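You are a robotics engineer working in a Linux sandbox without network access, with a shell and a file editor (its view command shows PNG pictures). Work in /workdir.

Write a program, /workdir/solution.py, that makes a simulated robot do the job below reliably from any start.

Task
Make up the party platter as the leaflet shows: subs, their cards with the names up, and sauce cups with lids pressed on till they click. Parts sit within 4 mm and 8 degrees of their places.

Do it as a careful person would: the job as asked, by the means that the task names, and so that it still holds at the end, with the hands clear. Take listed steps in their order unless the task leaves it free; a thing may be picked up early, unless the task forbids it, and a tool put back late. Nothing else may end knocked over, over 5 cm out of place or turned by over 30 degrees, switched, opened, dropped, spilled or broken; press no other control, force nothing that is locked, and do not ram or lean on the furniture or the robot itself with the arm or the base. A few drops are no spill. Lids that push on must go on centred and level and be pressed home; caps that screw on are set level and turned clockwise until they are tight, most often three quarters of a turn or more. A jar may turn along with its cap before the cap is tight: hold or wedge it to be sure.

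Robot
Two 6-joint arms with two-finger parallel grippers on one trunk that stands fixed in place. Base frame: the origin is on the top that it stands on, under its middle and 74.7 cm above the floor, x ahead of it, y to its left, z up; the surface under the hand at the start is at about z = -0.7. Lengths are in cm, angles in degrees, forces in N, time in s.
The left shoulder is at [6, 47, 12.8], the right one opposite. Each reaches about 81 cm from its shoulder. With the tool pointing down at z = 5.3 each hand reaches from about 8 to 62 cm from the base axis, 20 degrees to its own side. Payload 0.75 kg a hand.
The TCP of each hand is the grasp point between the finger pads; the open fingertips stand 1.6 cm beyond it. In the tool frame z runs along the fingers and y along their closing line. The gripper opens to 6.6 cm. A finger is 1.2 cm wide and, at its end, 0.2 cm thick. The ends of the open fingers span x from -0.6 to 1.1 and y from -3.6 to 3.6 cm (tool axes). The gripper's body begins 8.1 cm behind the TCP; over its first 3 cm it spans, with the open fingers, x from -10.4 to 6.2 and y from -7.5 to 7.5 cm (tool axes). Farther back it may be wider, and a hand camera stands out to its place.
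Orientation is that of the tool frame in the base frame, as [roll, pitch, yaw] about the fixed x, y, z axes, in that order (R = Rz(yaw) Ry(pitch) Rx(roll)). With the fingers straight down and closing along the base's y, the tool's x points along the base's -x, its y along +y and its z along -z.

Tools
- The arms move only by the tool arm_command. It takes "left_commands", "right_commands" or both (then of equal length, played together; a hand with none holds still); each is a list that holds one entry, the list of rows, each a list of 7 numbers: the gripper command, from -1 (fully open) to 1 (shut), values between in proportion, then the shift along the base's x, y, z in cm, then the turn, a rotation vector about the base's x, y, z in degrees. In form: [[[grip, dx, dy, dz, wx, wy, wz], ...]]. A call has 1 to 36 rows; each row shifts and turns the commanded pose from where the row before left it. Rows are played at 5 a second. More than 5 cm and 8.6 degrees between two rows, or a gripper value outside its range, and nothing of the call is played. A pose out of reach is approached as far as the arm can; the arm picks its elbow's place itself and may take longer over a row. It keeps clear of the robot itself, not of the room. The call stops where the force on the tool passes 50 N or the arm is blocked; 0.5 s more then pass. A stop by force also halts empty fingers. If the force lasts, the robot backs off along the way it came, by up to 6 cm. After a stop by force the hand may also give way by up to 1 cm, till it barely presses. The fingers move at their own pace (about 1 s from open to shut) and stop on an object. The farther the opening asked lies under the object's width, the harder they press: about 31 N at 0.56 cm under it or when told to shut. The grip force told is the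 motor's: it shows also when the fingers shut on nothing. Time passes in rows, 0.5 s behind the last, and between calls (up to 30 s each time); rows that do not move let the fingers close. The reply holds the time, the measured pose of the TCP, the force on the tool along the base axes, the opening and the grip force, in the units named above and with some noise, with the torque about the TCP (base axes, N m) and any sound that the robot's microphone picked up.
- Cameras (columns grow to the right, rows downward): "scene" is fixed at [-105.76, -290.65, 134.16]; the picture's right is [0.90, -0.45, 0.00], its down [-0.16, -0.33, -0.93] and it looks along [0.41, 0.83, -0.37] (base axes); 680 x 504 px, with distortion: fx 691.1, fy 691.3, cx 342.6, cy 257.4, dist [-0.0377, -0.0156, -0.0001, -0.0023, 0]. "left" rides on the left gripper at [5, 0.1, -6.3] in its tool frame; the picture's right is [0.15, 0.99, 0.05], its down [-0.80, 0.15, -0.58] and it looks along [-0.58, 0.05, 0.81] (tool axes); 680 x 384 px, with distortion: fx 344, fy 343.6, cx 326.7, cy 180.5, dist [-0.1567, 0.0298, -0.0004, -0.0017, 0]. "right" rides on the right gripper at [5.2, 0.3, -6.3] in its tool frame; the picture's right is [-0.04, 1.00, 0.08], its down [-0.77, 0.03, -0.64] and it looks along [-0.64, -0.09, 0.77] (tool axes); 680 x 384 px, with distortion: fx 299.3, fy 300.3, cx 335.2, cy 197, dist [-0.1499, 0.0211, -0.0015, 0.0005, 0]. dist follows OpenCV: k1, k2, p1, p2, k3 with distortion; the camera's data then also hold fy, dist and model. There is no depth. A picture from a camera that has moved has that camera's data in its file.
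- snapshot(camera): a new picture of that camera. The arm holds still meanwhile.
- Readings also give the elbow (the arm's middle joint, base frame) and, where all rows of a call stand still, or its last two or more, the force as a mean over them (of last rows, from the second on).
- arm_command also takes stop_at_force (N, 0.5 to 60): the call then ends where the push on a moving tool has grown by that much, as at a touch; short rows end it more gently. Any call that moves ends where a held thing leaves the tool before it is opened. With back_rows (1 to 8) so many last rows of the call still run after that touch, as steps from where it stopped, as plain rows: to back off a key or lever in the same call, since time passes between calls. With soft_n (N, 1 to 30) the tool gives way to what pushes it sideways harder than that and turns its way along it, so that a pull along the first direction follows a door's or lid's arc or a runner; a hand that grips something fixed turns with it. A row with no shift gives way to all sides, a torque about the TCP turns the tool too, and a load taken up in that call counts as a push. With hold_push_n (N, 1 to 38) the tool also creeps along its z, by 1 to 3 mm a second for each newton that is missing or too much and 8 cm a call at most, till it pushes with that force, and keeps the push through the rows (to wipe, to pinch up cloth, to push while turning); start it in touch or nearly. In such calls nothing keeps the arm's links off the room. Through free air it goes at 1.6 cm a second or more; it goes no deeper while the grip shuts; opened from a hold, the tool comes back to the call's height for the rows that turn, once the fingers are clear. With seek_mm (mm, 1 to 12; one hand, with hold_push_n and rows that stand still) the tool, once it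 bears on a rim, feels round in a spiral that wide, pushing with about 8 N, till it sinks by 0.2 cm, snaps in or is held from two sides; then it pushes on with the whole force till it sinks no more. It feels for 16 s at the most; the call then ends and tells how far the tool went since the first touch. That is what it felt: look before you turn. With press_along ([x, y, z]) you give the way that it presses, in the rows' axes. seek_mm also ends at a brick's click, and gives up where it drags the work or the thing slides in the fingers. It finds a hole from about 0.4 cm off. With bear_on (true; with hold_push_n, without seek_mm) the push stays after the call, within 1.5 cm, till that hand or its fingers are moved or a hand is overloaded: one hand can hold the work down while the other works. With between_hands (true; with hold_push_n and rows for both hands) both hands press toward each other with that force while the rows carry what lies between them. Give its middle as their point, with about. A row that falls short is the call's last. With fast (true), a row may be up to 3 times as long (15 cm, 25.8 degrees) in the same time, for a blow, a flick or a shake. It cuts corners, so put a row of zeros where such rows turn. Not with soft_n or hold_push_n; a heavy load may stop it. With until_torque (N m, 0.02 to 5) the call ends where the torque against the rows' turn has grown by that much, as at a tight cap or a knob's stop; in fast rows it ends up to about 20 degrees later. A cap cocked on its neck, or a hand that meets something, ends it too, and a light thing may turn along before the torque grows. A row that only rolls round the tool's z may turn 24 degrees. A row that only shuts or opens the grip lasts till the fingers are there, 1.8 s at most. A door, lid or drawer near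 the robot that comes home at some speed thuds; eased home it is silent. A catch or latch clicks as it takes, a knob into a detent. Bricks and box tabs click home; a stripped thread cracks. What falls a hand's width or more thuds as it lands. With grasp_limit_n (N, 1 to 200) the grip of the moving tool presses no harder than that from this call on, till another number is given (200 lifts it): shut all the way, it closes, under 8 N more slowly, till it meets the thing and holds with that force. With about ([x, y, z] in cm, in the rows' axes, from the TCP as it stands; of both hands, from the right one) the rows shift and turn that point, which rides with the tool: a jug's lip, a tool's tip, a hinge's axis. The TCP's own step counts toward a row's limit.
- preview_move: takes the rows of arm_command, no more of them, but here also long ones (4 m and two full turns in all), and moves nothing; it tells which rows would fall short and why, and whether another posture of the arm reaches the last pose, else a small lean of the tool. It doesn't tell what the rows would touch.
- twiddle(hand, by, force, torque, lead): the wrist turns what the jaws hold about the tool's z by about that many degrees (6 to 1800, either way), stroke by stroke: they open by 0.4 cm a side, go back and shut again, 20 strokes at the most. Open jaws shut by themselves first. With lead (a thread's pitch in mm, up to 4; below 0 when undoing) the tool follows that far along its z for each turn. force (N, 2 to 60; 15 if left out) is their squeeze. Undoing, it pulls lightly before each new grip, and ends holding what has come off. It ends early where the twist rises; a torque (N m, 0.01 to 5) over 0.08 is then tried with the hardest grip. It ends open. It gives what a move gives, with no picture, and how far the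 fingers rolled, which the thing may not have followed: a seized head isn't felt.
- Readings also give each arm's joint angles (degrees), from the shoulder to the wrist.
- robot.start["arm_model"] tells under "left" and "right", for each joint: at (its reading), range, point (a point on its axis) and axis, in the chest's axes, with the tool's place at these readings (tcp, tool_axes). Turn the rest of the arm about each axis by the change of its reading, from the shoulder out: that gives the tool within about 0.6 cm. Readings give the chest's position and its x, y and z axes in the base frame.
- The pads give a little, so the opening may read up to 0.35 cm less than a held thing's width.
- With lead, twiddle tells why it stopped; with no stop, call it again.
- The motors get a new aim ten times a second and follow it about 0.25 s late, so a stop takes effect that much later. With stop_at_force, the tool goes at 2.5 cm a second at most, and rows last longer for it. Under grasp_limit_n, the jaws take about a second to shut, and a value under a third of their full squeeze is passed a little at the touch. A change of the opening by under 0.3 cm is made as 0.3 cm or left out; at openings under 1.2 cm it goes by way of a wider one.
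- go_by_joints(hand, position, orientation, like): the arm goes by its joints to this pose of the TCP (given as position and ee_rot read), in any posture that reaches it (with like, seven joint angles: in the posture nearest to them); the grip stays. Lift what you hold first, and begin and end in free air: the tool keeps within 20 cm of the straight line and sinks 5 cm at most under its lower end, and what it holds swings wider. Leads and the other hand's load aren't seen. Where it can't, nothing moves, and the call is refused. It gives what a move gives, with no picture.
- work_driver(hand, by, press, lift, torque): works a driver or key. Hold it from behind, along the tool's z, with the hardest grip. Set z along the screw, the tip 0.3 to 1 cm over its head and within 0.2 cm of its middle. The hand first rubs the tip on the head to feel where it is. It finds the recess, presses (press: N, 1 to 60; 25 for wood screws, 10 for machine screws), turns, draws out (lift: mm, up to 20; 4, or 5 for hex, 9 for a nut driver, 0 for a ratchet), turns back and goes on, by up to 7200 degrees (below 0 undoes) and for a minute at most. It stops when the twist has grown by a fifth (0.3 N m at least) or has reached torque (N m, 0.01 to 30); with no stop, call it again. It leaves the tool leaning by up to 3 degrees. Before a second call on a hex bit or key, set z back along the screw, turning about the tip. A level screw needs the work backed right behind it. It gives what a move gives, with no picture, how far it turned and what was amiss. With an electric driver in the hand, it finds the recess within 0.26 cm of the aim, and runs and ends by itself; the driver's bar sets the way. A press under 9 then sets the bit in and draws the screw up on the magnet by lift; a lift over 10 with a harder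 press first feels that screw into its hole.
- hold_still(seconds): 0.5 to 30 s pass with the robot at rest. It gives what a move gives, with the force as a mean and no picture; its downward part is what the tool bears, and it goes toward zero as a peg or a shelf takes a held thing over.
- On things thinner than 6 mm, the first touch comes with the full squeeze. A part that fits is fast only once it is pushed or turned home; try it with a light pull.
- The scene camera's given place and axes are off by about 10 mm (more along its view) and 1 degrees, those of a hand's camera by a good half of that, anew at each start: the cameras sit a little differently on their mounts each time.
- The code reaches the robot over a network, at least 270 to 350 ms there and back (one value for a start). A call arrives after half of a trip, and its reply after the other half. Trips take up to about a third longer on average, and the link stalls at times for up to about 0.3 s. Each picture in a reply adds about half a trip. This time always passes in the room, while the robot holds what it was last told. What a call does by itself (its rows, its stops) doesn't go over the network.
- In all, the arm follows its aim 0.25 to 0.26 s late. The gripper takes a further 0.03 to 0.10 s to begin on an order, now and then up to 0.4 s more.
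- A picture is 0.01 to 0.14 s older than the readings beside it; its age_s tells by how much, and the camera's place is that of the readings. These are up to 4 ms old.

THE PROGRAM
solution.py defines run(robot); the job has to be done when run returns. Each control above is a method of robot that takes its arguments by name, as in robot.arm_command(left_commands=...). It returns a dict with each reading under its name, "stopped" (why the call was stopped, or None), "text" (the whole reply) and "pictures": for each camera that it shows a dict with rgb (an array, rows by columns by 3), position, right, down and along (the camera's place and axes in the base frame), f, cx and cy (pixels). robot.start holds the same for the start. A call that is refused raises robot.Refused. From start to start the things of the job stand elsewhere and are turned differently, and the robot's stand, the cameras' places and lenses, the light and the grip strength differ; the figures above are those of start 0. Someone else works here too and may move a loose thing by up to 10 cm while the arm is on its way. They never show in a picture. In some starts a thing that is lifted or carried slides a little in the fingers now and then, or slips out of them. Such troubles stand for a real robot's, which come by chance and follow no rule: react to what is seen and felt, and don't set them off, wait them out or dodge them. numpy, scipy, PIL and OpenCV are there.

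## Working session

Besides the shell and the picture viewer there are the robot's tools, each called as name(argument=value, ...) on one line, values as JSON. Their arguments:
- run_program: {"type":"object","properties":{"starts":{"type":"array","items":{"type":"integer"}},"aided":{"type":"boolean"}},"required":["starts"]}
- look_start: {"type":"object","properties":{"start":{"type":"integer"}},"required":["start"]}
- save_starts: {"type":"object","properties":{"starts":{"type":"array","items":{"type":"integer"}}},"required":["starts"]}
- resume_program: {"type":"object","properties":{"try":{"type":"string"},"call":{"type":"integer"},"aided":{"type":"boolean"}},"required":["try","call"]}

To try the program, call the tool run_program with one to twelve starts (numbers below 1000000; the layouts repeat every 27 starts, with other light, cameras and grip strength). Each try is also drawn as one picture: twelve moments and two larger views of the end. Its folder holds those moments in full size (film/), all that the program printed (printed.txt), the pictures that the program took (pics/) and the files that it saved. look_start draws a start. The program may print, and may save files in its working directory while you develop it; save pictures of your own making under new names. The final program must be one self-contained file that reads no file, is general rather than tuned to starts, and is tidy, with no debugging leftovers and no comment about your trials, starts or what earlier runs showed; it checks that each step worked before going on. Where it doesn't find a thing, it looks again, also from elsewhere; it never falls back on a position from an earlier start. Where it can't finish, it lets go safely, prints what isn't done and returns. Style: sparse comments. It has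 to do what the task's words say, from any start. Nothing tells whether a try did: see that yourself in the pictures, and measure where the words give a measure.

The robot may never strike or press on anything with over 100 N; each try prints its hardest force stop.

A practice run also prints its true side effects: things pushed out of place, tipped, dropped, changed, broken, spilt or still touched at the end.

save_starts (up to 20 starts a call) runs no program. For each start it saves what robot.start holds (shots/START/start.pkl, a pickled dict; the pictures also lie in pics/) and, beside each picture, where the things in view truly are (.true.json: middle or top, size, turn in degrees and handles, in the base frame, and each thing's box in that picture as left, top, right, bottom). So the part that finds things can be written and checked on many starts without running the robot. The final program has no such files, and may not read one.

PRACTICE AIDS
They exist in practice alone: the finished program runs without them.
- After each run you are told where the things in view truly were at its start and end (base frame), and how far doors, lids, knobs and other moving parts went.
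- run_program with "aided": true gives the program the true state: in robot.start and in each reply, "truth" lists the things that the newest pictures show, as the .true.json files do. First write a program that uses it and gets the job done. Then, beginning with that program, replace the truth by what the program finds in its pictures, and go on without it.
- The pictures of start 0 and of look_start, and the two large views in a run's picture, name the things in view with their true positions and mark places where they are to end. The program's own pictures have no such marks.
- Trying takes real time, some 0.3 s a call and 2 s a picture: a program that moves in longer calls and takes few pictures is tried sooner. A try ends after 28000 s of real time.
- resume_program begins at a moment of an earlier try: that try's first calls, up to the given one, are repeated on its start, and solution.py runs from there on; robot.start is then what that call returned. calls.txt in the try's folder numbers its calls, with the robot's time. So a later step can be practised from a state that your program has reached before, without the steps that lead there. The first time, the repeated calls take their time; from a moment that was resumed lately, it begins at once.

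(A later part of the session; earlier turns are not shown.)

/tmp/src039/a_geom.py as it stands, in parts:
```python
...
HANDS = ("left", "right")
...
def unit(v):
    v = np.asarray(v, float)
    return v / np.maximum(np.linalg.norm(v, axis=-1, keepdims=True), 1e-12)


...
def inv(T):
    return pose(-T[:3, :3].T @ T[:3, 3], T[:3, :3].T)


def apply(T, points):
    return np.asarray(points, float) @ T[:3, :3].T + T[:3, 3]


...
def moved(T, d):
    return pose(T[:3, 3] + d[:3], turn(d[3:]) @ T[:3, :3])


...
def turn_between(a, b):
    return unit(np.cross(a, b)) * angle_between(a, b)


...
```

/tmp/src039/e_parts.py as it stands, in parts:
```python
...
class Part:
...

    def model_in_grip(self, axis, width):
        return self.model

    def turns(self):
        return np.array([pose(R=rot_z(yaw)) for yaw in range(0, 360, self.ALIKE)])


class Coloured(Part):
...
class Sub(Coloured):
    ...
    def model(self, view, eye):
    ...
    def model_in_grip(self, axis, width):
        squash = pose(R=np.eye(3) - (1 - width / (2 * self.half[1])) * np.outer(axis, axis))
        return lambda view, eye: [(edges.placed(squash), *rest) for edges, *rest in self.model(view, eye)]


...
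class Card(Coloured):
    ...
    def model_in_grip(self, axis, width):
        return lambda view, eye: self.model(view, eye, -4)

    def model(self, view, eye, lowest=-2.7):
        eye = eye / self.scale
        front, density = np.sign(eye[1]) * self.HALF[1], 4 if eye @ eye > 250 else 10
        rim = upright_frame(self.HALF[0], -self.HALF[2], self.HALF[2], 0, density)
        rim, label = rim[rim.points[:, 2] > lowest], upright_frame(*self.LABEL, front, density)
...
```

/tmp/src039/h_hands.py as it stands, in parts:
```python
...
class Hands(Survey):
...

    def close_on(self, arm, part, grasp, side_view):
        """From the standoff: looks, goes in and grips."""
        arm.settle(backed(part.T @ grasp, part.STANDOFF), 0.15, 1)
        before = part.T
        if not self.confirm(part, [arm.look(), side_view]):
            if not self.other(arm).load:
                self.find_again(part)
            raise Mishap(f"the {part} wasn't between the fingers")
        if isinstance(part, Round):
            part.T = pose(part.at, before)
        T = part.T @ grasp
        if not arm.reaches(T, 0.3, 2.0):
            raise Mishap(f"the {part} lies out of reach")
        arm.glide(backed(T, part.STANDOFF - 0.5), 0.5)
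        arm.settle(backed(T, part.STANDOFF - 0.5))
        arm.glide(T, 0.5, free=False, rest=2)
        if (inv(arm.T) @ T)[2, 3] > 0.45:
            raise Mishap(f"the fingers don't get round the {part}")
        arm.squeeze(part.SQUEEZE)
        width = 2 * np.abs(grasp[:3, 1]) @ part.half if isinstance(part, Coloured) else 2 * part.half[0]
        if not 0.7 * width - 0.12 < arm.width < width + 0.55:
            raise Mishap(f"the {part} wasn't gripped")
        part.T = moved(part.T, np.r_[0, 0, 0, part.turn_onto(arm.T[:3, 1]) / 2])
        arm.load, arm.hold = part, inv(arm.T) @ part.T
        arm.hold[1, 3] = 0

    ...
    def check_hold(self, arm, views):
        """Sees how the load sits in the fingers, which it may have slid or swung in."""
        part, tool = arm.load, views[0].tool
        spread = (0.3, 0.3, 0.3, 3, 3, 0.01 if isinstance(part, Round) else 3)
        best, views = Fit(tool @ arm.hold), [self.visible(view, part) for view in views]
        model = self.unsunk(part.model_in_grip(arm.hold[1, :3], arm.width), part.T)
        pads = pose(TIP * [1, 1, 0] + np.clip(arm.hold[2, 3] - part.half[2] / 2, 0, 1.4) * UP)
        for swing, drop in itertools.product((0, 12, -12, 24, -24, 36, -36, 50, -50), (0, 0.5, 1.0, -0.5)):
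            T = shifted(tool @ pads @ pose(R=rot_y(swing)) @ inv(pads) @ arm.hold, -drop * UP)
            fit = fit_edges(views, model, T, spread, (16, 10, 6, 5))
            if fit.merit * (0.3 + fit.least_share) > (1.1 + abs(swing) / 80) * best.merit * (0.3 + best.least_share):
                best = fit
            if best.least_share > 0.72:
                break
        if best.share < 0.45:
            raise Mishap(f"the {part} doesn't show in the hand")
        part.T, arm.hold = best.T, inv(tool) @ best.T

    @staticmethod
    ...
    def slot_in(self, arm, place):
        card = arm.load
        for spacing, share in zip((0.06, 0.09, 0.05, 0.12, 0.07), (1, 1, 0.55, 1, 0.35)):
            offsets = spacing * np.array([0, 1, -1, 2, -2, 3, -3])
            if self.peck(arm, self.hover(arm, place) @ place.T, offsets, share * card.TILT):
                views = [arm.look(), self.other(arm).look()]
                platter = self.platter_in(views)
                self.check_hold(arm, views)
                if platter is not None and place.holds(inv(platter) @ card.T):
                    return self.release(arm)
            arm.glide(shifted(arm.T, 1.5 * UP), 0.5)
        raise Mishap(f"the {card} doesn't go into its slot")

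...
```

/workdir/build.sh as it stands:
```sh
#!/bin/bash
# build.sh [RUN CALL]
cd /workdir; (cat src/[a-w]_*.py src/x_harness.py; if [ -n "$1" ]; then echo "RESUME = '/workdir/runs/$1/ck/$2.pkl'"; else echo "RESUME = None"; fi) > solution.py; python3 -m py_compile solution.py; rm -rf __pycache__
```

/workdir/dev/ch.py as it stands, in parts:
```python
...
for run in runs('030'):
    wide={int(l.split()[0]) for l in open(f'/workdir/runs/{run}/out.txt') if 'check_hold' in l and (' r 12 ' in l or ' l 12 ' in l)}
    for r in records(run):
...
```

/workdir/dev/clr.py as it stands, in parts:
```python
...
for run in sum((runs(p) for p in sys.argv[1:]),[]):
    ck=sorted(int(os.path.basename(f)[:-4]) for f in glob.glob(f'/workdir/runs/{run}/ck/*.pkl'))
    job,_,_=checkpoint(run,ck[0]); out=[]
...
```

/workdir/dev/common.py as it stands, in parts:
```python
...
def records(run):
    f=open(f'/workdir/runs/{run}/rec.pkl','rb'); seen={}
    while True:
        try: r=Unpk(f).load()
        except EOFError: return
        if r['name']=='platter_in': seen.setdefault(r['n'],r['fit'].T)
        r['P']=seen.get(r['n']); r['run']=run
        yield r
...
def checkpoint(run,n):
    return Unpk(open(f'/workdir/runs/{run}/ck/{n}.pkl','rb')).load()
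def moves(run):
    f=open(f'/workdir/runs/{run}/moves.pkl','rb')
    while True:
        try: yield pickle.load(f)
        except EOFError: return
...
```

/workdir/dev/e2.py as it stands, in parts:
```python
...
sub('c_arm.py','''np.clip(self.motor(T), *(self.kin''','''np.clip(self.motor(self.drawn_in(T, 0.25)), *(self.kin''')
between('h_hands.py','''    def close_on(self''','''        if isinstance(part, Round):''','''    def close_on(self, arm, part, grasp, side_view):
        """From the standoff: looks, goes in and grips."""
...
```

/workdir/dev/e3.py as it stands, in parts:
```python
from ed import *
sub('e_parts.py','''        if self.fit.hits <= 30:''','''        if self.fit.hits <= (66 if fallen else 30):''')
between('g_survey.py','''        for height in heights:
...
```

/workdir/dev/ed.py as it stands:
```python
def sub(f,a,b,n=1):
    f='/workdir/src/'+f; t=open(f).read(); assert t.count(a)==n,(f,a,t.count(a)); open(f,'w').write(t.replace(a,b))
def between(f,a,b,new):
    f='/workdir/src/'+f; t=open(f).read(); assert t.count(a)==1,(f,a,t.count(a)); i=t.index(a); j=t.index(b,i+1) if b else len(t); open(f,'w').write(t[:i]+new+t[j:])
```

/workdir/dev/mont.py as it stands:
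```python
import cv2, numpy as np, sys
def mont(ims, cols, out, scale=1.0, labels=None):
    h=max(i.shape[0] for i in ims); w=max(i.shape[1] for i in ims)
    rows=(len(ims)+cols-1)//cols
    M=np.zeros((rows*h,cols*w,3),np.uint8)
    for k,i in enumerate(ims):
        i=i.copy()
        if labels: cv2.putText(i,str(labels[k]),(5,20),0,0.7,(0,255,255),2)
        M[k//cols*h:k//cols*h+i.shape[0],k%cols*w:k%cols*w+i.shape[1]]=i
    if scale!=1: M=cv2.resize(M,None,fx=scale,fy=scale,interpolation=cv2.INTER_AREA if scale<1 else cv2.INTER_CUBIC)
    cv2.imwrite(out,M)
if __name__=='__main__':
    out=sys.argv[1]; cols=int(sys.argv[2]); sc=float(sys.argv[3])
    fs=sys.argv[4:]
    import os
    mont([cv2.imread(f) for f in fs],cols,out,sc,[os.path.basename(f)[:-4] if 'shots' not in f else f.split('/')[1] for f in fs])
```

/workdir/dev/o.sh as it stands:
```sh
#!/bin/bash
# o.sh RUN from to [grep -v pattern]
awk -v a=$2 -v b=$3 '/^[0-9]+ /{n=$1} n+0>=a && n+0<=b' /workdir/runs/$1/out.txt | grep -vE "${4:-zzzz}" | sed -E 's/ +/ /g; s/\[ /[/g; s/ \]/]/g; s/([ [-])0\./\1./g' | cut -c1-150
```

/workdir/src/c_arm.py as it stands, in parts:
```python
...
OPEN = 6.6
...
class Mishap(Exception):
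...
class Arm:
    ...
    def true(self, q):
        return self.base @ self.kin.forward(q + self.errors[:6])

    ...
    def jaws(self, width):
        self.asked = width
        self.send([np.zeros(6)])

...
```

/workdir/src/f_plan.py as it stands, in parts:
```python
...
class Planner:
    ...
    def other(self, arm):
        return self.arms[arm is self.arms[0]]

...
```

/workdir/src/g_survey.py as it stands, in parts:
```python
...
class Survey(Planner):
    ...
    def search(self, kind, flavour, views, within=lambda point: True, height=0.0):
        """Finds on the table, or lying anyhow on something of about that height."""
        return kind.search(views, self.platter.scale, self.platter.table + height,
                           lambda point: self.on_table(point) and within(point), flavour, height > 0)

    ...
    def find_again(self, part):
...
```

```bash
cd /workdir/dev; python3 - <<'E'
from ed import *
sub('h_hands.py','''    def close_on(self, arm, part, grasp, side_view):''','''    def miss(self, arm, part, how):
        if arm.asked == 0:
            arm.jaws(min(arm.width + 2.5, OPEN))
        if not self.other(arm).load:
            self.find_again(part)
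        raise Mishap(f"the {part} {how}")

    def close_on(self, arm, part, grasp, side_view):''')
sub('h_hands.py','''            if not self.other(arm).load:
                self.find_again(part)
            raise Mishap(f"the {part} wasn't between the fingers")
''','''            self.miss(arm, part, "wasn't between the fingers")
''')
sub('h_hands.py','''            raise Mishap(f"the {part} wasn't gripped")''','''            self.miss(arm, part, "wasn't gripped")''')
E
cat > pk.py <<'E'
import sys,re,glob
for d in sorted(sum((glob.glob(f'/workdir/runs/{p}_start*') for p in sys.argv[1:]),[])):
    o='';card=False
    for l in open(d+'/out.txt'):
        if 'make_leg' in l:
            card=' card ' in l
            if card: o+=f" | {l.split()[0]}{l.split()[5][0]}{re.search(r'lean (.d*)',l.replace('lean ','lean '))[0][5:] if 0 else l.split('lean ')[1].split()[0]}:"
        elif card:
            if 'hand_over' in l: o+='H'
            elif 'check_hold' in l: o+='v'
            elif re.search(r'move 6 ',l) and 'v' in o.split('|')[-1]: o+='.'
            elif re.search(r'move 13 ',l): o+='R'
            elif 'Trying' in l: o+='!'
    print(d[14:],o)
E
python3 pk.py 031 039; cd ..; dev/o.sh 039_start115 330 490 | cut -c1-150 | head -60
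```

```text
031_start1  | 273l36:v...Rvv...Rv | 334l45:v.......Rv | 390l27:v.......v...Rv
031_start11  | 319r27:v.....Rv.Rv | 376r9:v...Rv | 414r0:v.Rv
031_start2  | 334r18:v..Rv.....Rv | 395r1:v..Rv | 426r0:v.Rv
031_start22  | 317l45:v.Rv | 344l27:v.......v...Rv | 415r27:v.......v.......Rv
031_start27  | 327r36:v.Rv | 356r9:vv..Rv | 400r0:v.Rv
031_start3  | 266l45:v.Rv | 298r45:Hv.v.Rv | 346r45:Hv.v..Rv
031_start6  | 299r45:Hv.v..Rv | 348r45:Hv.v..Rv | 401r36:v.......!Hv.!Hv.v......Rv.......!Hv.!Hv.v......Rv!Hv.!Hv.v...Rv
031_start91  | 333r45:Hv.v.Rv | 383r36:v...Rv | 418r18:v.......v.......v.......v.......v.....Rv
039_start108  | 342r36:v..Rv | 378r9:v.Rv | 409r0:v.Rv
039_start113  | 308r27:v....Rv | 349r0:v.Rv | 377r0:v...Rv
039_start115  | 331r18:v.......v.......v.......v..Rv.......!v.......v......Rv | 560r0:v.......v.Rv | 623r0:v..Rv
039_start117  | 442r27:v..Rv | 477r0:v.Rv | 507r0:v..Rv
039_start120  | 294r45:Hv.v.......Rv | 370r35:v.Rv | 401r18:v.Rv
039_start121 
039_start122  | 277r45:Hv.v.Rv | 325r45:Hv.v....Rv | 386r27:v.......v.......v.......Rv
039_start123  | 293r45:Hv.v.......v......Rvv.......v..Rv | 444r27:v.......v....Rv | 516r45:v......Rvv.....Rv
039_start125  | 301r27:v.......v....Rv......Rv | 407r9:v......Rv | 458r0:v.Rv
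039_start128  | 317r18:v.......v....Rv | 394r0:v.Rv | 422r0:v..Rv
039_start129  | 351r45:v.Rv | 379r27:v..Rv | 411r1:v...Rv
039_start132  | 340r45:v.Rv | 372r18:v..Rv......Rv | 435r0:v.......v.Rv
331 platter_in r 7 235 1.0 [.02 -.02 .05 .08 .2 -.07] | err [.01 -.02 .05] yaw -0 tilt 0/0
331 platter_in l 7 110 .98 [.07 .01 . -.06 .09 .01] | err [.06 .01 .] yaw -0 tilt 0/0
331 confirm veggie sub r 1 66 .99 [.16 -.03 -.01 1.06 .92 -.] | err [-.09 -.13 .16] yaw -1 tilt 1/0
331 make_leg == ham card right cost 1.4 last True at [40.23 -38.19 3.77] lean 18 t 674.3
334 confirm ham card r 1 29 1.0 [-.04 -.05 -.09 .36 .8 -.05] | err [-.26 -.03 -.09] yaw -1 tilt 1/0
336 confirm ham card r 1 88 .95 [-.1 -.03 -.38 .31 .01 -.07] | err [-.36 -.06 -.47] yaw -1 tilt 2/0
339 move 6 [-.11 .2 -.02 .18 .36 .1] F [. 1. 2.] 
347 check_hold ham card r 1 121 .99 [.1 -.24 .45 .52 -1.34 .02] | err [.18 -.18 .] yaw -0 tilt 2/1
347 platter_in r 7 139 .97 [-.01 .1 .13 -.13 .05 .01] | err [-. .08 .13] yaw -0 tilt 0/0
347 platter_in l 7 77 .97 [-.01 -.03 . -.03 -.17 -.18] | err [.01 -.05 .] yaw -0 tilt 0/0
351 move 6 [. .02 .38 .59 .28 -.32] F [4. 2. 10.] 
355 move 6 [-.01 -.06 .37 .26 .09 -.18] F [3. 1. 8.] 
359 move 6 [.05 -.01 .37 .35 -.08 -.31] F [4. 1. 10.] 
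363 move 6 [.11 .02 .33 .19 -.1 -.12] F [4. 2. 9.] 
367 move 6 [. .05 .34 .32 .13 -.15] F [-1. -. 7.] 
371 move 6 [.08 -.04 .31 .2 .04 -.06] F [2. 1. 7.] 
375 move 6 [.09 .02 .32 .06 .07 -.22] F [1. -. 5.] 
380 check_hold ham card r 1 110 .89 [.07 -.02 .02 -1.66 -1.24 -.04] | err [.27 -.12 -.04] yaw -0 tilt 2/2
380 platter_in r 7 137 .96 [.03 .12 .09 -.14 .1 .07] | err [-.06 . .09] yaw -0 tilt 0/0
380 platter_in l 7 79 1.0 [.04 .03 -. -.06 -.1 -.12] | err [-.04 -.09 -.] yaw -0 tilt 0/0
384 move 6 [.11 .06 .42 .49 .01 -.2] F [4. 2. 11.] 
388 move 6 [-.03 -.06 .45 .4 .23 -.07] F [-4. -2. 6.] 
392 move 6 [.09 -.04 .41 .19 .03 .01] F [3. 1. 8.] 
394 move 6 [. .01 .42 .23 -.21 .08] F [2. 1. 6.] 
398 move 6 [.02 -.08 .41 .03 .09 -.07] F [-. -1. 5.] 
402 move 6 [-. -.02 .41 .14 .09 .11] F [3. 2. 6.] 
406 move 6 [-.12 -.07 .41 -.06 .17 .06] F [-1. -2. 4.] 
412 check_hold ham card r 1 117 .94 [-.05 -.01 -.02 -1.47 .66 .01] | err [.21 -.17 .] yaw -0 tilt 2/3
412 platter_in r 7 145 .96 [.06 .18 .11 -.1 .15 .1] | err [-.03 -.04 .11] yaw -0 tilt 0/0
412 platter_in l 7 79 .99 [.05 .12 -. -.01 -.06 -.09] | err [-.03 -.09 -.] yaw -0 tilt 0/0
416 move 6 [.03 .02 .42 .31 -.11 -.24] F [4. 3. 10.] 
420 move 6 [.14 -.01 .41 .33 -.16 -.73] F [5. 3. 10.] 
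424 move 6 [-.04 -.03 .41 -.09 .2 -.22] F [-2. -2. 4.] 
428 move 6 [-. .01 .4 .26 .19 -.16] F [5. 3. 9.] 
432 move 6 [.13 -.02 .38 .09 -.13 -.15] F [4. 1. 8.] 
436 move 6 [.15 -.03 .38 .23 -.18 -.18] F [4. 3. 9.] 
440 move 6 [.1 -.05 .37 .28 -. -.15] F [-1. -. 6.] 
445 check_hold ham card r 1 118 .98 [-.03 -.04 .01 -2.25 .31 .18] | err [.13 -.14 .05] yaw -0 tilt 2/2
445 platter_in r 7 134 .95 [.1 .23 .11 -.13 .09 .16] | err [-.09 .01 .11] yaw 0 tilt 0/0
445 platter_in l 7 78 .99 [.1 .15 . -.03 -.09 .01] | err [-.08 -.07 .] yaw -0 tilt 0/0
449 move 6 [.09 -.01 .46 .42 -.04 -.21] F [2. 1. 4.] 
452 move 6 [.01 -.02 -.08 .11 -.04 -.35] F [2. 1. 2.] 
453 move 13 [-.03 .02 .21 .41 .03 .05] F [-8. -6. -1.] 
454 move 4 [.12 -.02 .4 .39 -.43 -.09] F [1. . 2.] 
459 check_hold ham card r 1 110 .89 [.07 -.03 -.03 .06 -1.06 -.01] | err [.24 -.1 -.02] yaw 0 tilt 1/1
459 platter_in r 7 135 .95 [.09 .18 .11 -.11 .15 .04] | err [-.1 .06 .11] yaw -0 tilt 0/0
459 platter_in l 7 77 .99 [.08 .1 -.01 -.02 -.06 -.18] | err [-.1 -.01 -.01] yaw -0 tilt 0/0
463 move 6 [.11 -. .43 .49 -.1 -.14] F [5. 2. 8.] 
467 move 6 [.12 -.02 .41 .21 -.34 -.2] F [6. 3. 9.] 
471 move 6 [.08 -.06 .39 .16 -.14 -.15] F [5. 2. 8.] 
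475 move 6 [. -.04 .4 -.12 -.12 -.04] F [. -. 4.] 
479 move 6 [.15 . .38 .22 -.25 -.17] F [5. 3. 9.] 
483 move 6 [.09 .05 .39 .4 .16 -.06] F [3. 2. 7.] 
486 move OFF 1 [.21 .08 .72 .32 -.65 .21] F [2. 1. -1.] 
487 move 6 [.14 .05 .36 .42 -.32 -.52] F [6. 3. 10.] 
Trying again: the ham card doesn't go into its slot
```

```bash
cd /workdir/dev; cat > bias.py <<'E'
from common import *
import re
rows=[]
for run in sum((runs(p) for p in sys.argv[1:]),[]):
    ck=sorted(int(os.path.basename(f)[:-4]) for f in glob.glob(f'/workdir/runs/{run}/ck/*.pkl'))
    job,_,_=checkpoint(run,ck[0]); s=job.platter.scale
    ms={m['n']:m for m in moves(run)}
    rs=[r for r in records(run) if r['name'] in('check_hold','platter_in')]
    P={}
    for r in rs:
        if r['name']=='platter_in': P.setdefault(r['n'],[]).append(r)
    H=[r for r in rs if r['name']=='check_hold' and isinstance(r['part'],Card) and r['n'] in P]
    rel=[int(l.split()[0]) for l in open(f'/workdir/runs/{run}/out.txt') if 'release w' in l]
    for a,b in zip(H,H[1:]):
        if b['n'] in rel and str(a['part'])==str(b['part']):
            arm=job.arms[HANDS.index(a['views'][0]['hand'])]
            hold=inv(a['views'][0]['tool'])@a['fit'].T; Pa=P[a['n']][0]['fit'].T; Pb=P[b['n']][0]['fit'].T
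            k=max(n for n in ms if n<b['n'] and len(ms[n]['want'])==13)
            hx,_,hz=a['part'].half; side=1 if inv(hold)[0,3]>0 else -1
            corner=lambda q: apply(inv(Pa)@arm.true(q)@hold,np.array([side*hx,0,-hz]))[1]-11.167*s
            foot=apply(inv(Pb)@b['fit'].T,np.array([0,0,-hz+0.6]))[1]-11.167*s
            Po=P[a['n']][1]['fit'].T; c=apply(a['fit'].T,np.array([side*hx,0,-hz])); dv=apply(inv(Po),c)[1]-apply(inv(Pa),c)[1]
            tool=inv(Pa)@a['views'][0]['tool']; sg=np.sign(tool[1,1])
            ct=apply(hold,np.array([side*hx,0,-hz]))
            eye=lambda v: unit(apply(inv(Pa),v['T'][:3,3])-apply(inv(Pa),c))
            print(run[:3],run[9:],a['n'],arm.name[0],f'sg {sg:.0f} peck {corner(ms[k-1]["want"][-1]):.2f} {corner(ms[k-1]["q"]):.2f} after {foot:.2f} dv {dv:.2f} cy {ct[1]*sg:.2f}',eye(a['views'][0]).round(1),eye(a['views'][1]).round(1))
E
python3 bias.py 031 039 | sed 's/0\././g; s/  */ /g'
```

```text
031 1 313 l sg -1 peck .09 .23 after -.04 dv .03 cy .17 [.1 .1 1. ] [ .4 -.7 .6]
031 1 353 l sg -1 peck .18 .21 after -.02 dv -.07 cy .09 [-.1 .1 1. ] [ .7 -.5 .6]
031 1 442 l sg -1 peck .09 .20 after .17 dv .01 cy .23 [.2 .1 1. ] [ .4 -.7 .6]
031 2 366 r sg 1 peck -.18 -.25 after -.05 dv -.04 cy -.23 [-.3 .1 .9] [-.2 -.8 .6]
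031 2 409 r sg -1 peck -.06 -.12 after -.05 dv .00 cy -.01 [ .5 -.1 .9] [-.3 -.7 .7]
031 2 439 r sg -1 peck .00 -.08 after .03 dv -.01 cy .02 [ .5 -.1 .9] [-.4 -.7 .6]
031 3 285 l sg -1 peck -.00 .12 after .14 dv -.00 cy .16 [-. .1 1. ] [-.1 -.7 .7]
031 3 334 l sg -1 peck -.00 -.03 after .09 dv -.05 cy .12 [.1 .1 1. ] [ .2 -.8 .5]
031 3 381 l sg 1 peck .06 .12 after .15 dv -.01 cy .07 [-.1 -.1 1. ] [-.1 -.8 .5]
031 6 331 l sg -1 peck .06 .13 after -.18 dv -.04 cy .20 [.1 .1 1. ] [-. -.8 .6]
031 6 384 l sg -1 peck -.06 -.04 after -.35 dv .01 cy .02 [.1 .1 1. ] [ .1 -.7 .7]
031 6 665 r sg -1 peck -.06 -.04 after .04 dv .00 cy -.03 [.6 . .8] [-.6 -.6 .6]
031 11 363 r sg 1 peck .00 .12 after .10 dv .00 cy .05 [-.2 -. 1. ] [-.2 -.8 .6]
031 11 393 r sg 1 peck -.06 -.15 after .11 dv .00 cy -.11 [-.4 -. .9] [-.3 -.8 .6]
031 11 432 r sg -1 peck -.00 .06 after .07 dv -.02 cy .04 [.5 . .9] [-.4 -.7 .6]
031 22 331 l sg -1 peck -.00 .01 after .14 dv -.00 cy .06 [-. . 1.] [ .6 -.6 .5]
031 22 394 l sg -1 peck .09 .09 after .20 dv -.09 cy .01 [.2 . 1. ] [ .6 -.6 .5]
031 22 462 r sg 1 peck .27 .34 after .43 dv -.03 cy .21 [-.2 .1 1. ] [-.1 -.8 .6]
031 27 343 r sg 1 peck .00 -.10 after .08 dv -.00 cy -.05 [-.1 . 1. ] [-.4 -.7 .6]
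031 27 383 r sg 1 peck .06 .18 after .33 dv .00 cy .09 [-.4 . .9] [-.2 -.7 .7]
031 27 414 r sg -1 peck -.00 .04 after -.04 dv .01 cy .06 [ .5 -. .9] [-.4 -.6 .7]
031 91 370 l sg -1 peck .00 -.17 after -.11 dv .11 cy -.10 [.1 . 1. ] [ .5 -.7 .6]
031 91 398 r sg 1 peck .06 .04 after .21 dv -.02 cy -.18 [-.1 . 1. ] [-.3 -.8 .6]
031 91 565 r sg 1 peck .14 .24 after .57 dv .03 cy .24 [-.3 .1 1. ] [-.3 -.7 .6]
039 108 361 r sg 1 peck .06 -.00 after .05 dv -.06 cy .01 [-.1 . 1. ] [-.4 -.7 .6]
039 108 396 r sg 1 peck -.00 -.01 after -.07 dv -.05 cy .01 [-.4 . .9] [-.5 -.7 .6]
039 108 425 r sg -1 peck -.00 -.05 after -.05 dv .02 cy -.01 [ .5 -. .9] [-.4 -.7 .6]
039 113 324 r sg 1 peck .12 .15 after -.01 dv -.05 cy .09 [-.2 -. 1. ] [-.4 -.7 .6]
039 113 364 r sg 1 peck -.00 -.13 after -.05 dv -.00 cy -.08 [-.5 -. .9] [-.2 -.8 .6]
039 113 391 r sg -1 peck .06 -.01 after -.02 dv -.01 cy .03 [.5 . .9] [-.4 -.7 .6]
039 115 527 r sg 1 peck .27 .30 after .42 dv -.02 cy .32 [-.3 -. 1. ] [-.3 -.7 .6]
039 115 610 r sg -1 peck -.00 .01 after .06 dv -.00 cy .02 [.5 . .9] [-.4 -.7 .7]
039 115 641 r sg -1 peck -.06 -.10 after -.03 dv .01 cy -.07 [.5 . .9] [-.5 -.6 .6]
039 117 460 r sg 1 peck .06 .02 after -.12 dv -.12 cy -.07 [-.2 . 1. ] [-.3 -.8 .5]
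039 117 494 r sg 1 peck -.00 -.03 after -.02 dv -.04 cy .01 [-.5 .1 .8] [-.4 -.8 .5]
039 117 524 r sg -1 peck -.06 -.12 after -.06 dv .00 cy -.04 [ .5 -.1 .8] [-.5 -.6 .6]
039 120 333 l sg -1 peck .18 .26 after .21 dv .02 cy .28 [ .1 -.1 1. ] [ .5 -.7 .5]
039 120 388 r sg 1 peck -.00 -.11 after .03 dv -.03 cy -.09 [-.1 . 1. ] [-.5 -.7 .5]
039 120 420 r sg 1 peck -.00 .04 after .16 dv -.00 cy .11 [-.3 . .9] [-.6 -.6 .5]
039 122 312 l sg -1 peck .00 .03 after .28 dv -.04 cy .05 [.1 . 1. ] [ .5 -.5 .6]
039 122 361 l sg -1 peck -.12 -.24 after -.38 dv -.07 cy -.24 [.1 . 1. ] [ .7 -.6 .4]
039 122 470 r sg 1 peck .15 .22 after .01 dv -.01 cy .23 [-.1 -.1 1. ] [-.1 -.8 .5]
039 123 427 l sg -1 peck -.12 -.10 after -.31 dv .03 cy .09 [.1 . 1. ] [ .5 -.7 .5]
039 123 491 r sg 1 peck -.18 -.18 after -.18 dv .26 cy .17 [-.2 . 1. ] [-.1 -.8 .6]
039 123 567 r sg 1 peck .22 .19 after -.17 dv -.06 cy .15 [. . 1.] [-.5 -.6 .6]
039 125 374 r sg 1 peck .15 .14 after .27 dv -.02 cy .14 [-.2 . 1. ] [-.2 -.8 .5]
039 125 425 r sg 1 peck -.18 -.04 after -.14 dv -.02 cy -.01 [-.4 . .9] [-. -.7 .7]
039 125 475 r sg -1 peck -.00 -.04 after -.04 dv -.10 cy -.01 [ .5 -. .9] [-.3 -.8 .5]
039 128 369 r sg 1 peck .18 .16 after -.11 dv -.01 cy .10 [-.2 . 1. ] [-.1 -.8 .6]
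039 128 409 r sg -1 peck -.00 -.04 after .04 dv -.01 cy -.00 [ .5 -. .9] [-.2 -.8 .6]
039 128 441 r sg -1 peck -.06 .01 after -.07 dv -.01 cy -.04 [ .5 -. .9] [-.5 -.6 .6]
039 129 366 r sg 1 peck -.00 .07 after .02 dv .02 cy -.01 [. . 1.] [-.7 -.5 .5]
039 129 394 r sg 1 peck .06 .03 after -.01 dv -.04 cy .08 [-.2 -. 1. ] [-.5 -.7 .5]
039 129 429 r sg -1 peck .06 .04 after -.04 dv -.02 cy .03 [.5 . .9] [-.5 -.7 .6]
039 132 359 r sg 1 peck .00 .11 after .05 dv -.06 cy .08 [. . 1.] [-.7 -.5 .6]
039 132 402 r sg 1 peck .27 .27 after -.07 dv -.04 cy .31 [-.3 . 1. ] [-.3 -.7 .6]
039 132 486 r sg -1 peck -.00 -.03 after -.05 dv .00 cy -.01 [ .5 -. .9] [-.2 -.8 .6]
```

```bash
cd /workdir/dev; python3 - <<'E'
from ed import *
sub('e_parts.py','''    def model_in_grip(self, axis, width):
        return self.model
''','''    def model_in_grip(self, axis, width):
        return self.model

    def clamped(self, hold):
        """The nearest pose in the tool's frame that the jaws allow."""
        return hold
''')
sub('e_parts.py','''        return lambda view, eye: self.model(view, eye, -4)
''','''        return lambda view, eye: self.model(view, eye, -4)

    def clamped(self, hold):
        normal = hold[:3, 1] * np.sign(hold[1, 1])
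        return moved(hold, np.r_[0, -hold[1, 3], 0, turn_between(normal, np.array([0, 1, 0]))])
''')
sub('h_hands.py','''        part.T, arm.hold = best.T, inv(tool) @ best.T
''','''        arm.hold = part.clamped(inv(tool) @ best.T)
        part.T = tool @ arm.hold
''')
sub('h_hands.py','arm.load, arm.hold = part, inv(arm.T) @ part.T','arm.load, arm.hold = part, part.clamped(inv(arm.T) @ part.T)')
sub('h_hands.py','(0.06, 0.09, 0.05, 0.12, 0.07)','(0.06, 0.1, 0.05, 0.13, 0.08)')
E
grep -n -A4 "^def moved\|^def turn_between" ../src/a_geom.py; cd ..; dev/o.sh 039_start123 355 430 | grep -v "move 6" | cut -c1-150;  dev/o.sh 039_start123 444 515 | grep -v "move 6" | cut -c1-150
```

```text
83:def moved(T, d):
84-    return pose(T[:3, 3] + d[:3], turn(d[3:]) @ T[:3, :3])
85-
86-
87-def bearing(v):
--
99:def turn_between(a, b):
100-    return unit(np.cross(a, b)) * angle_between(a, b)
101-
102-
103-def downward(yaw, pitch=0.0, roll=0.0):
362 check_hold ham card l 1 104 .96 [-.01 .06 -.01 1.04 .17 -.] | err [.19 -.07 -.05] yaw -1 tilt 1/1
362 platter_in l 7 60 .85 [.27 -.06 .16 .09 .33 -.07] | err [.29 -.02 .16] yaw 0 tilt 0/0
362 platter_in r 7 3 .43 [.26 -.09 .13 .1 .31 -.01] | err [.27 -.06 .13] yaw 0 tilt 0/0
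387 move 13 [-.11 -.17 .12 -.2 -.02 -.37] F [1. -1. -.] 
388 move 4 [-.03 -. .08 -.16 .06 -.24] F [1. . 2.] 
390 platter_in l 7 32 .76 [.25 -.02 -.01 .04 .01 -.02] | err [.37 .01 -.01] yaw -1 tilt 0/0
390 platter_in r 7 0 .0 [.25 -.02 -.02 .02 .01 -.01] | err [.37 .01 -.02] yaw -1 tilt 0/0
390 check_hold ham card l 1 92 .93 [-.01 .01 . .74 .16 .] | err [.16 -.07 .02] yaw -0 tilt 1/1
395 check_hold ham card l 1 117 .92 [-.1 -.08 -.06 -1.03 1.49 .1] | err [.02 -.09 -.11] yaw -1 tilt 2/0
395 platter_in l 7 65 .8 [.24 .01 .15 .21 .34 -.11] | err [.36 .05 .15] yaw -1 tilt 0/0
395 platter_in r 7 0 .0 [.24 . .14 .19 .33 -.08] | err [.35 .04 .14] yaw -1 tilt 0/0
427 check_hold ham card l 1 117 .91 [.15 .16 .03 3.1 -2.19 -.16] | err [.14 -.04 -.06] yaw -1 tilt 4/3
427 platter_in l 7 42 .81 [.23 -.02 .11 .2 .3 .06] | err [.35 .02 .11] yaw -1 tilt 0/0
427 platter_in r 7 2 .33 [.21 -.05 .08 .13 .25 .1] | err [.33 -.01 .08] yaw -1 tilt 0/0
444 platter_in l 7 70 .89 [.27 .06 .2 -.03 .18 .17] | err [.39 .09 .2] yaw -1 tilt 0/0
444 platter_in r 7 0 .0 [.25 .05 .18 -. .24 .14] | err [.37 .08 .18] yaw -1 tilt 0/0
444 confirm ham card l 3 166 .92 [.24 .07 -.08 -.08 5.01 -.2] | err [.13 -.09 .03] yaw -1 tilt 5/5
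444 make_leg == veggie card right cost 2.4 last True at [46.39 -15.69 3.74] lean 27 t 870.9
447 confirm veggie card r 1 75 .97 [.1 .06 .01 -.11 -.5 -.5] | err [-.1 -.04 .05] yaw -0 tilt 1/0
449 confirm veggie card r 1 115 .84 [-. -.01 -.02 .07 .82 .32] | err [-.1 -.04 .03] yaw -0 tilt 1/0
460 check_hold veggie card r 1 97 .92 [-.01 -.02 -.35 -2.32 .35 .41] | err [-.01 .02 .07] yaw 1 tilt 2/2
460 platter_in r 7 31 .82 [. -.04 -.01 -.14 .06 .01] | err [.4 .06 -.01] yaw -1 tilt 0/0
460 platter_in l 7 48 1.0 [-.27 -.03 -.05 -.03 .01 -.03] | err [.12 .07 -.05] yaw -1 tilt 0/0
491 check_hold veggie card r 1 117 .94 [.07 -.22 -.03 -4.86 -1.11 .] | err [.09 -.02 .06] yaw 0 tilt 5/5
491 platter_in r 7 30 .77 [.01 -.03 . -.15 .2 -.15] | err [.41 .06 .] yaw -1 tilt 0/0
491 platter_in l 7 42 1.0 [-.25 -.02 -.04 -.02 .12 -.1] | err [.14 .07 -.04] yaw -1 tilt 0/0
508 move 13 [-.1 .17 .25 .47 -.2 .01] F [-7. -6. -1.] 
509 move 4 [-.05 .12 .2 .14 -.06 .29] F [-6. -6. -.] 
511 platter_in r 7 25 .86 [-.05 -.16 -.01 -.08 -.02 -.42] | err [.34 .04 -.01] yaw -0 tilt 0/0
511 platter_in l 7 36 .88 [-.26 -.14 -.03 -.01 -.03 -.5] | err [.13 .05 -.03] yaw -0 tilt 0/0
511 check_hold veggie card r 1 95 .95 [-.02 -.08 .07 -.64 .58 -.12] | err [.1 -.01 .09] yaw 0 tilt 1/3
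511 release w .14
```

```bash
cd /workdir; ls runs/039_start123/ov | grep -E "^0(36[12]|459|460)"; python3 dev/mont.py /tmp/m.png 2 1 runs/039_start123/ov/036[12]_platter_in.jpg runs/039_start123/ov/0459_platter_in.jpg runs/039_start123/ov/0460_platter_in.jpg
```

```text
0361_check_hold.jpg
0361_platter_in.jpg
0362_check_hold.jpg
0362_platter_in.jpg
0459_check_hold.jpg
0459_platter_in.jpg
0460_check_hold.jpg
0460_platter_in.jpg
```

View /tmp/m.png

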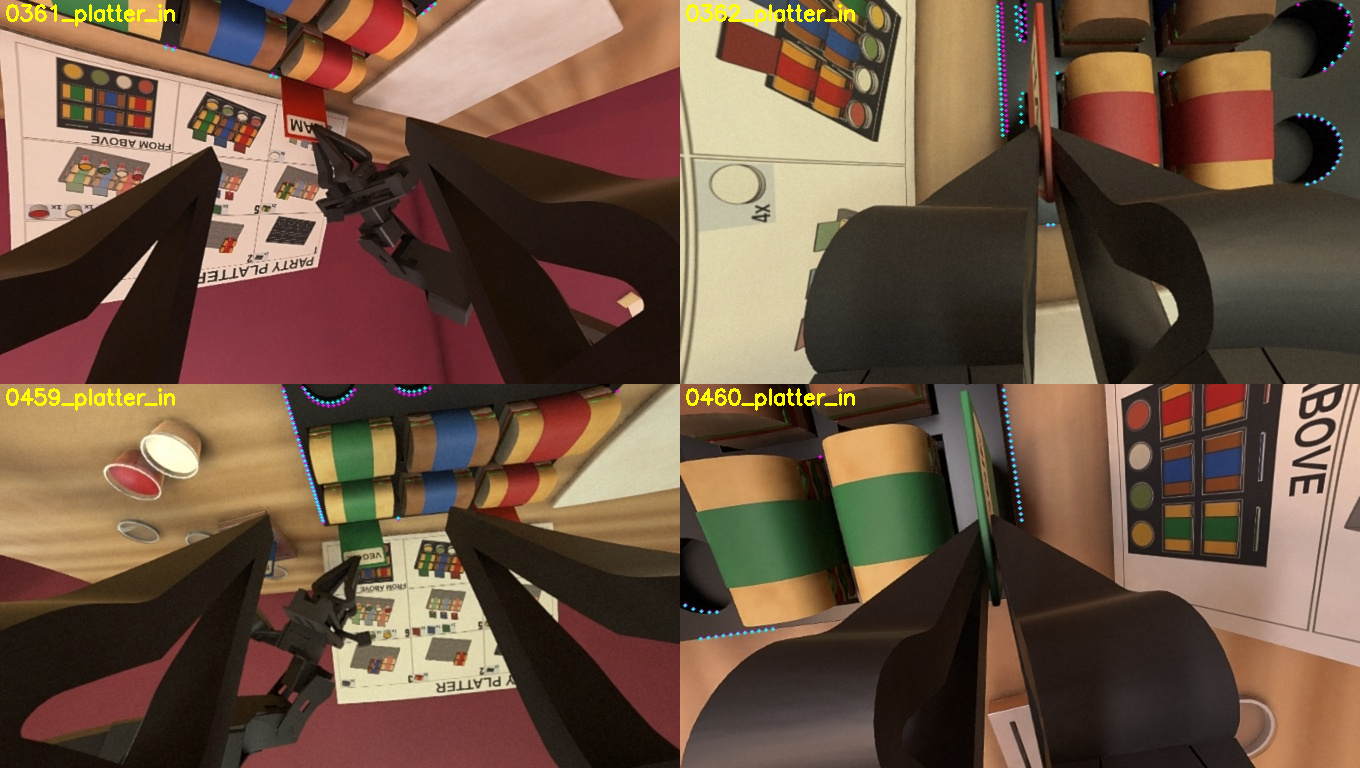

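```bash
cd /workdir; sed -n 40,100p src/d_platter.py; sed -n '/^class Fit/,$p' src/b_vision.py
```

```text
    def model(self, view, eye):
        rim, hollows, slits = (self.thinned(e, eye) for e in (self.RIM, self.HOLLOWS, self.SLITS))
        return [(Edges.join([rim[rim.facing(eye) < 0], hollows[hollows.facing(eye) < -0.12], slits]),
                 view.grey, 1 + 1.5 * view.grain, "step")]

    def with_foot(self, view, eye):
        foot = self.thinned(self.FOOT, eye)
        return self.model(view, eye) + [(foot[foot.facing(eye) > 0], view.grey, 6, "step")]

    def lock(self, view, T, spread=(2, 2, 1.5, 3, 3, 5), tries=8):
        """Fits the platter in a view from a rough guess of its pose."""
        best = fit_edges([view], self.model, T, spread, (14, 9, 6, 4, 3))
        random = np.random.default_rng(0)
        for k in range(tries):
            if best.share > 0.9:
                break
            start = T @ nudge(random.normal(size=6) * spread * min(0.1 * k, 0.5))
            start = fit_edges([view], self.outline, T, spread, (35, 22, 14, 8), start).T
            best = max(best, fit_edges([view], self.model, T, spread, (12, 8, 5, 3, 3), start), key=lambda f: f.merit)
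        return best

    def search(self, view):
        rough, best = black_oblong([view], self.scale, self.T[2, 3]), Fit(self.T)
        for extra in (0, 180, 90, 270):
            fit = self.lock(view, rough @ pose(R=rot_z(extra)), (3, 3, 3, 4, 4, 8), 4)
            best = max(best, fit, key=lambda f: f.share * (f.hits > 120))
            if best.share > 0.93:
                break
        return best


def not_black(rgb):
    return np.minimum(2 * rgb.max(2) - rgb.min(2), 170)


def level_grid(x, y, z, pitch):
    X, Y = np.meshgrid(np.arange(*x, pitch), np.arange(*y, pitch), indexing="ij")
    return np.stack([X, Y, np.full_like(X, z)], -1)


def find_oblong(grid, likeness, half):
    """The pose, either way round, of the oblong that best covers where likeness is above zero."""
    pitch = grid[1, 0, 0] - grid[0, 0, 0]
    span = (-39 * pitch, 39.5 * pitch)
    around, guesses = level_grid(span, span, 0, pitch), []
    for yaw in range(0, 180, 6):
        beyond = (np.abs(around @ rot_z(yaw))[..., :2] - half).max(2)
        score = cv2.filter2D(likeness.astype(np.float32), -1, np.where(beyond < 0, 1.0, -1.5 * (beyond < 3)),
                             borderType=cv2.BORDER_CONSTANT)
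        guesses.append((score.max(), pose(grid[np.unravel_index(score.argmax(), score.shape)], rot_z(yaw))))
    return max(guesses, key=lambda guess: guess[0])[1]


def black_oblong(views, scale, top):
    grid = level_grid((5, 70), (-55, 55), top, 0.6)
    tones, seen = map(np.array, zip(*(view.probe(view.layer(not_black), grid) for view in views)))
    black = np.sum(seen * np.clip((135 - tones) / 25, -1, 1), 0) / np.maximum(seen.sum(0), 1)
    return find_oblong(grid, black, np.multiply(Platter.HALF, scale))


class Fit:
    """A model's pose, with what speaks for it."""

    def __init__(self, T):
        self.T = T
        self.tried = self.hits = self.least_share = 0
        self.information = np.zeros((6, 6))

    @property
    def share(self):
        return self.hits / max(self.tried, 1)

    @property
    def merit(self):
        return self.hits * self.share


def slopes(view, T, points, normals):
    """How far model points move along their normals in the picture for each nudge of the model's pose."""
    P = apply(T, points)
    px = view.lens(P + 1e-3 * np.r_[np.zeros((1, 3)), T[:3, :3].T][:, None])
    g = np.sum((px[1:] - px[0]) * normals, 2).T / 1e-3
    return px[0], np.c_[g, np.radians(np.cross(points, g))]


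def match_edges(view, model, T, reach):
    """Rows of model point, matching pixel, normal and weight, and the number of points tried."""
    found, tried = [np.zeros((0, 8))], 0
    for edges, image, least, kind in model(view, inv(T)[:3, 3]):
        edges = edges[view.clear(apply(T, edges.points))]
        if len(edges):
            px, n = edges.placed(T).pixels(view)
            offset, weight = find_edges(image, px, n, reach, least, kind == "line")
            if kind == "tint" and reach <= 6:
                offset += steepest(view.rgb, px + offset[:, None] * n, n)
            found.append(np.c_[edges.points, px + offset[:, None] * n, n, weight][weight > 0])
            tried += len(edges)
    return np.vstack(found), tried


def fit_edges(views, model, T, spread, reaches, start=None):
    """Pulls a model onto the pictures. model(view, eye) lists (edges, image, least strength, kind)."""
    fit = Fit(T if start is None else start)
    prior = np.linalg.inv(spread) if np.ndim(spread) == 2 else np.diag(1 / np.square(spread))
    for reach in reaches:
        matches = [match_edges(view, model, inv(view.T) @ fit.T, reach) for view in views]
        fit.tried, fit.hits = sum(tried for _, tried in matches), 0
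        if sum(len(found) for found, _ in matches) < 6:
            break
        every = np.vstack([found for found, _ in matches])
        for width in (0.6, 0.35, 0.2, 0.15):
            px, J = map(np.vstack, zip(*(slopes(view, inv(view.T) @ fit.T, found[:, :3], found[:, 5:7])
                                         for view, (found, _) in zip(views, matches))))
            miss = np.sum((every[:, 3:5] - px) * every[:, 5:7], 1)
            scale = max(width * reach, 0.6)
            w = every[:, 7] / (1 + (miss / scale) ** 2) ** 2 / scale ** 2
            fit.information = J.T @ (J * w[:, None])
            gone = inv(T) @ fit.T
            pull = prior @ np.r_[gone[:3, 3], turn_of(gone)]
            fit.T = fit.T @ nudge(np.linalg.solve(fit.information + prior, J.T @ (w * miss) - pull))
        fit.hits = int(np.sum(np.abs(miss) < max(1.2, 0.3 * reach)))
        near = np.split(np.abs(miss) < 2.5, np.cumsum([len(found) for found, _ in matches]))
        fit.least_share = min((hit.sum() + 3) / (tried + 4) for hit, (_, tried) in zip(near, matches))
    return fit
```

```bash
cd /workdir; ./build.sh; cd dev; cat plan1.py | head -30; timeout 550 python3 plan1.py 2>&1 | cut -c1-150 | tail -28
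```

```text
from common import *
import multiprocessing as mp, time
cv2.setNumThreads(1)
def one(n):
    j=pickle.load(open(f'/tmp/stock/{n}.pkl','rb')); j.__class__=Job; j.failed_at=[]; j.reserved=[]; pl=j.platter; s=pl.scale; t0=time.time(); out=[]
    j.get_bearings=j.take_stock=lambda: 0; j.read_leaflet=lambda: (list(FLAVOURS),list(SAUCES)); j.prepare()
    def fill(place):
        leg=j.best_leg(place); p=leg.part; g=pl.T@place.T; w=place.kind.__name__[:2]+(place.flavour[0].upper() if place.kind is Card else '')+f'{leg.cost:.0f}:'; c=leg.cost
        for _ in range(5):
            T=p.T@leg.grasp
            w+=leg.arm.name[0].upper()+f'{angle_between(T[:3,2],-UP)*-np.sign(T[2,0]):.0f}'
            if leg.stop is None: w+='H'; break
            if leg.last or leg.cost>99: break
            p.T=leg.stop; w+='w'*int(leg.stop[2,3]>pl.table+4.25*s); leg=j.route(p,g)
        p.T=g; p.seat=place.T; place.part=p
        if c>6.5: out.append(w.replace('-0','0'))
    j.fill=fill; j.work()
    return f'{n} {time.time()-t0:.0f}s '+' '.join(out)
if __name__=='__main__':
    with mp.Pool(2) as pool:
        for o in pool.imap(one,sys.argv[1:] or sorted(int(f[:-4]) for f in os.listdir('/tmp/stock'))): print(o,flush=True)
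0 4s 
1 3s 
2 4s 
3 2s CaT8:R-45H CaH8:R-45H
4 6s Su7:L23R0 Li7:R-18L9
5 4s 
6 4s CaH8:R-45H CaT7:R-44
7 7s 
8 2s CaT8:R-45H CaH8:R-45H
11 12s Su21:L-45R-54
12 3s CaH8:R-45H
13 5s Su8:L9R0 CaH8:R-45H
14 3s CaT8:R-45H CaH8:R-45H
15 3s CaT7:R-46 CaH8:R-45H
16 10s 
17 4s 
18 5s Su8:L-30L0 CaT8:R-45H
19 5s Su11:L-34L0 CaH8:R-45H
20 6s 
21 6s 
22 10s Su22:L43L-54 CaT8:L-45
24 6s 
25 6s 
26 6s 
27 11s Su18:L-43R-54
77 15s Su18:L37L-54
91 13s Su19:L-46R-54 Su8:L-18R0 CaH8:R-45H
```

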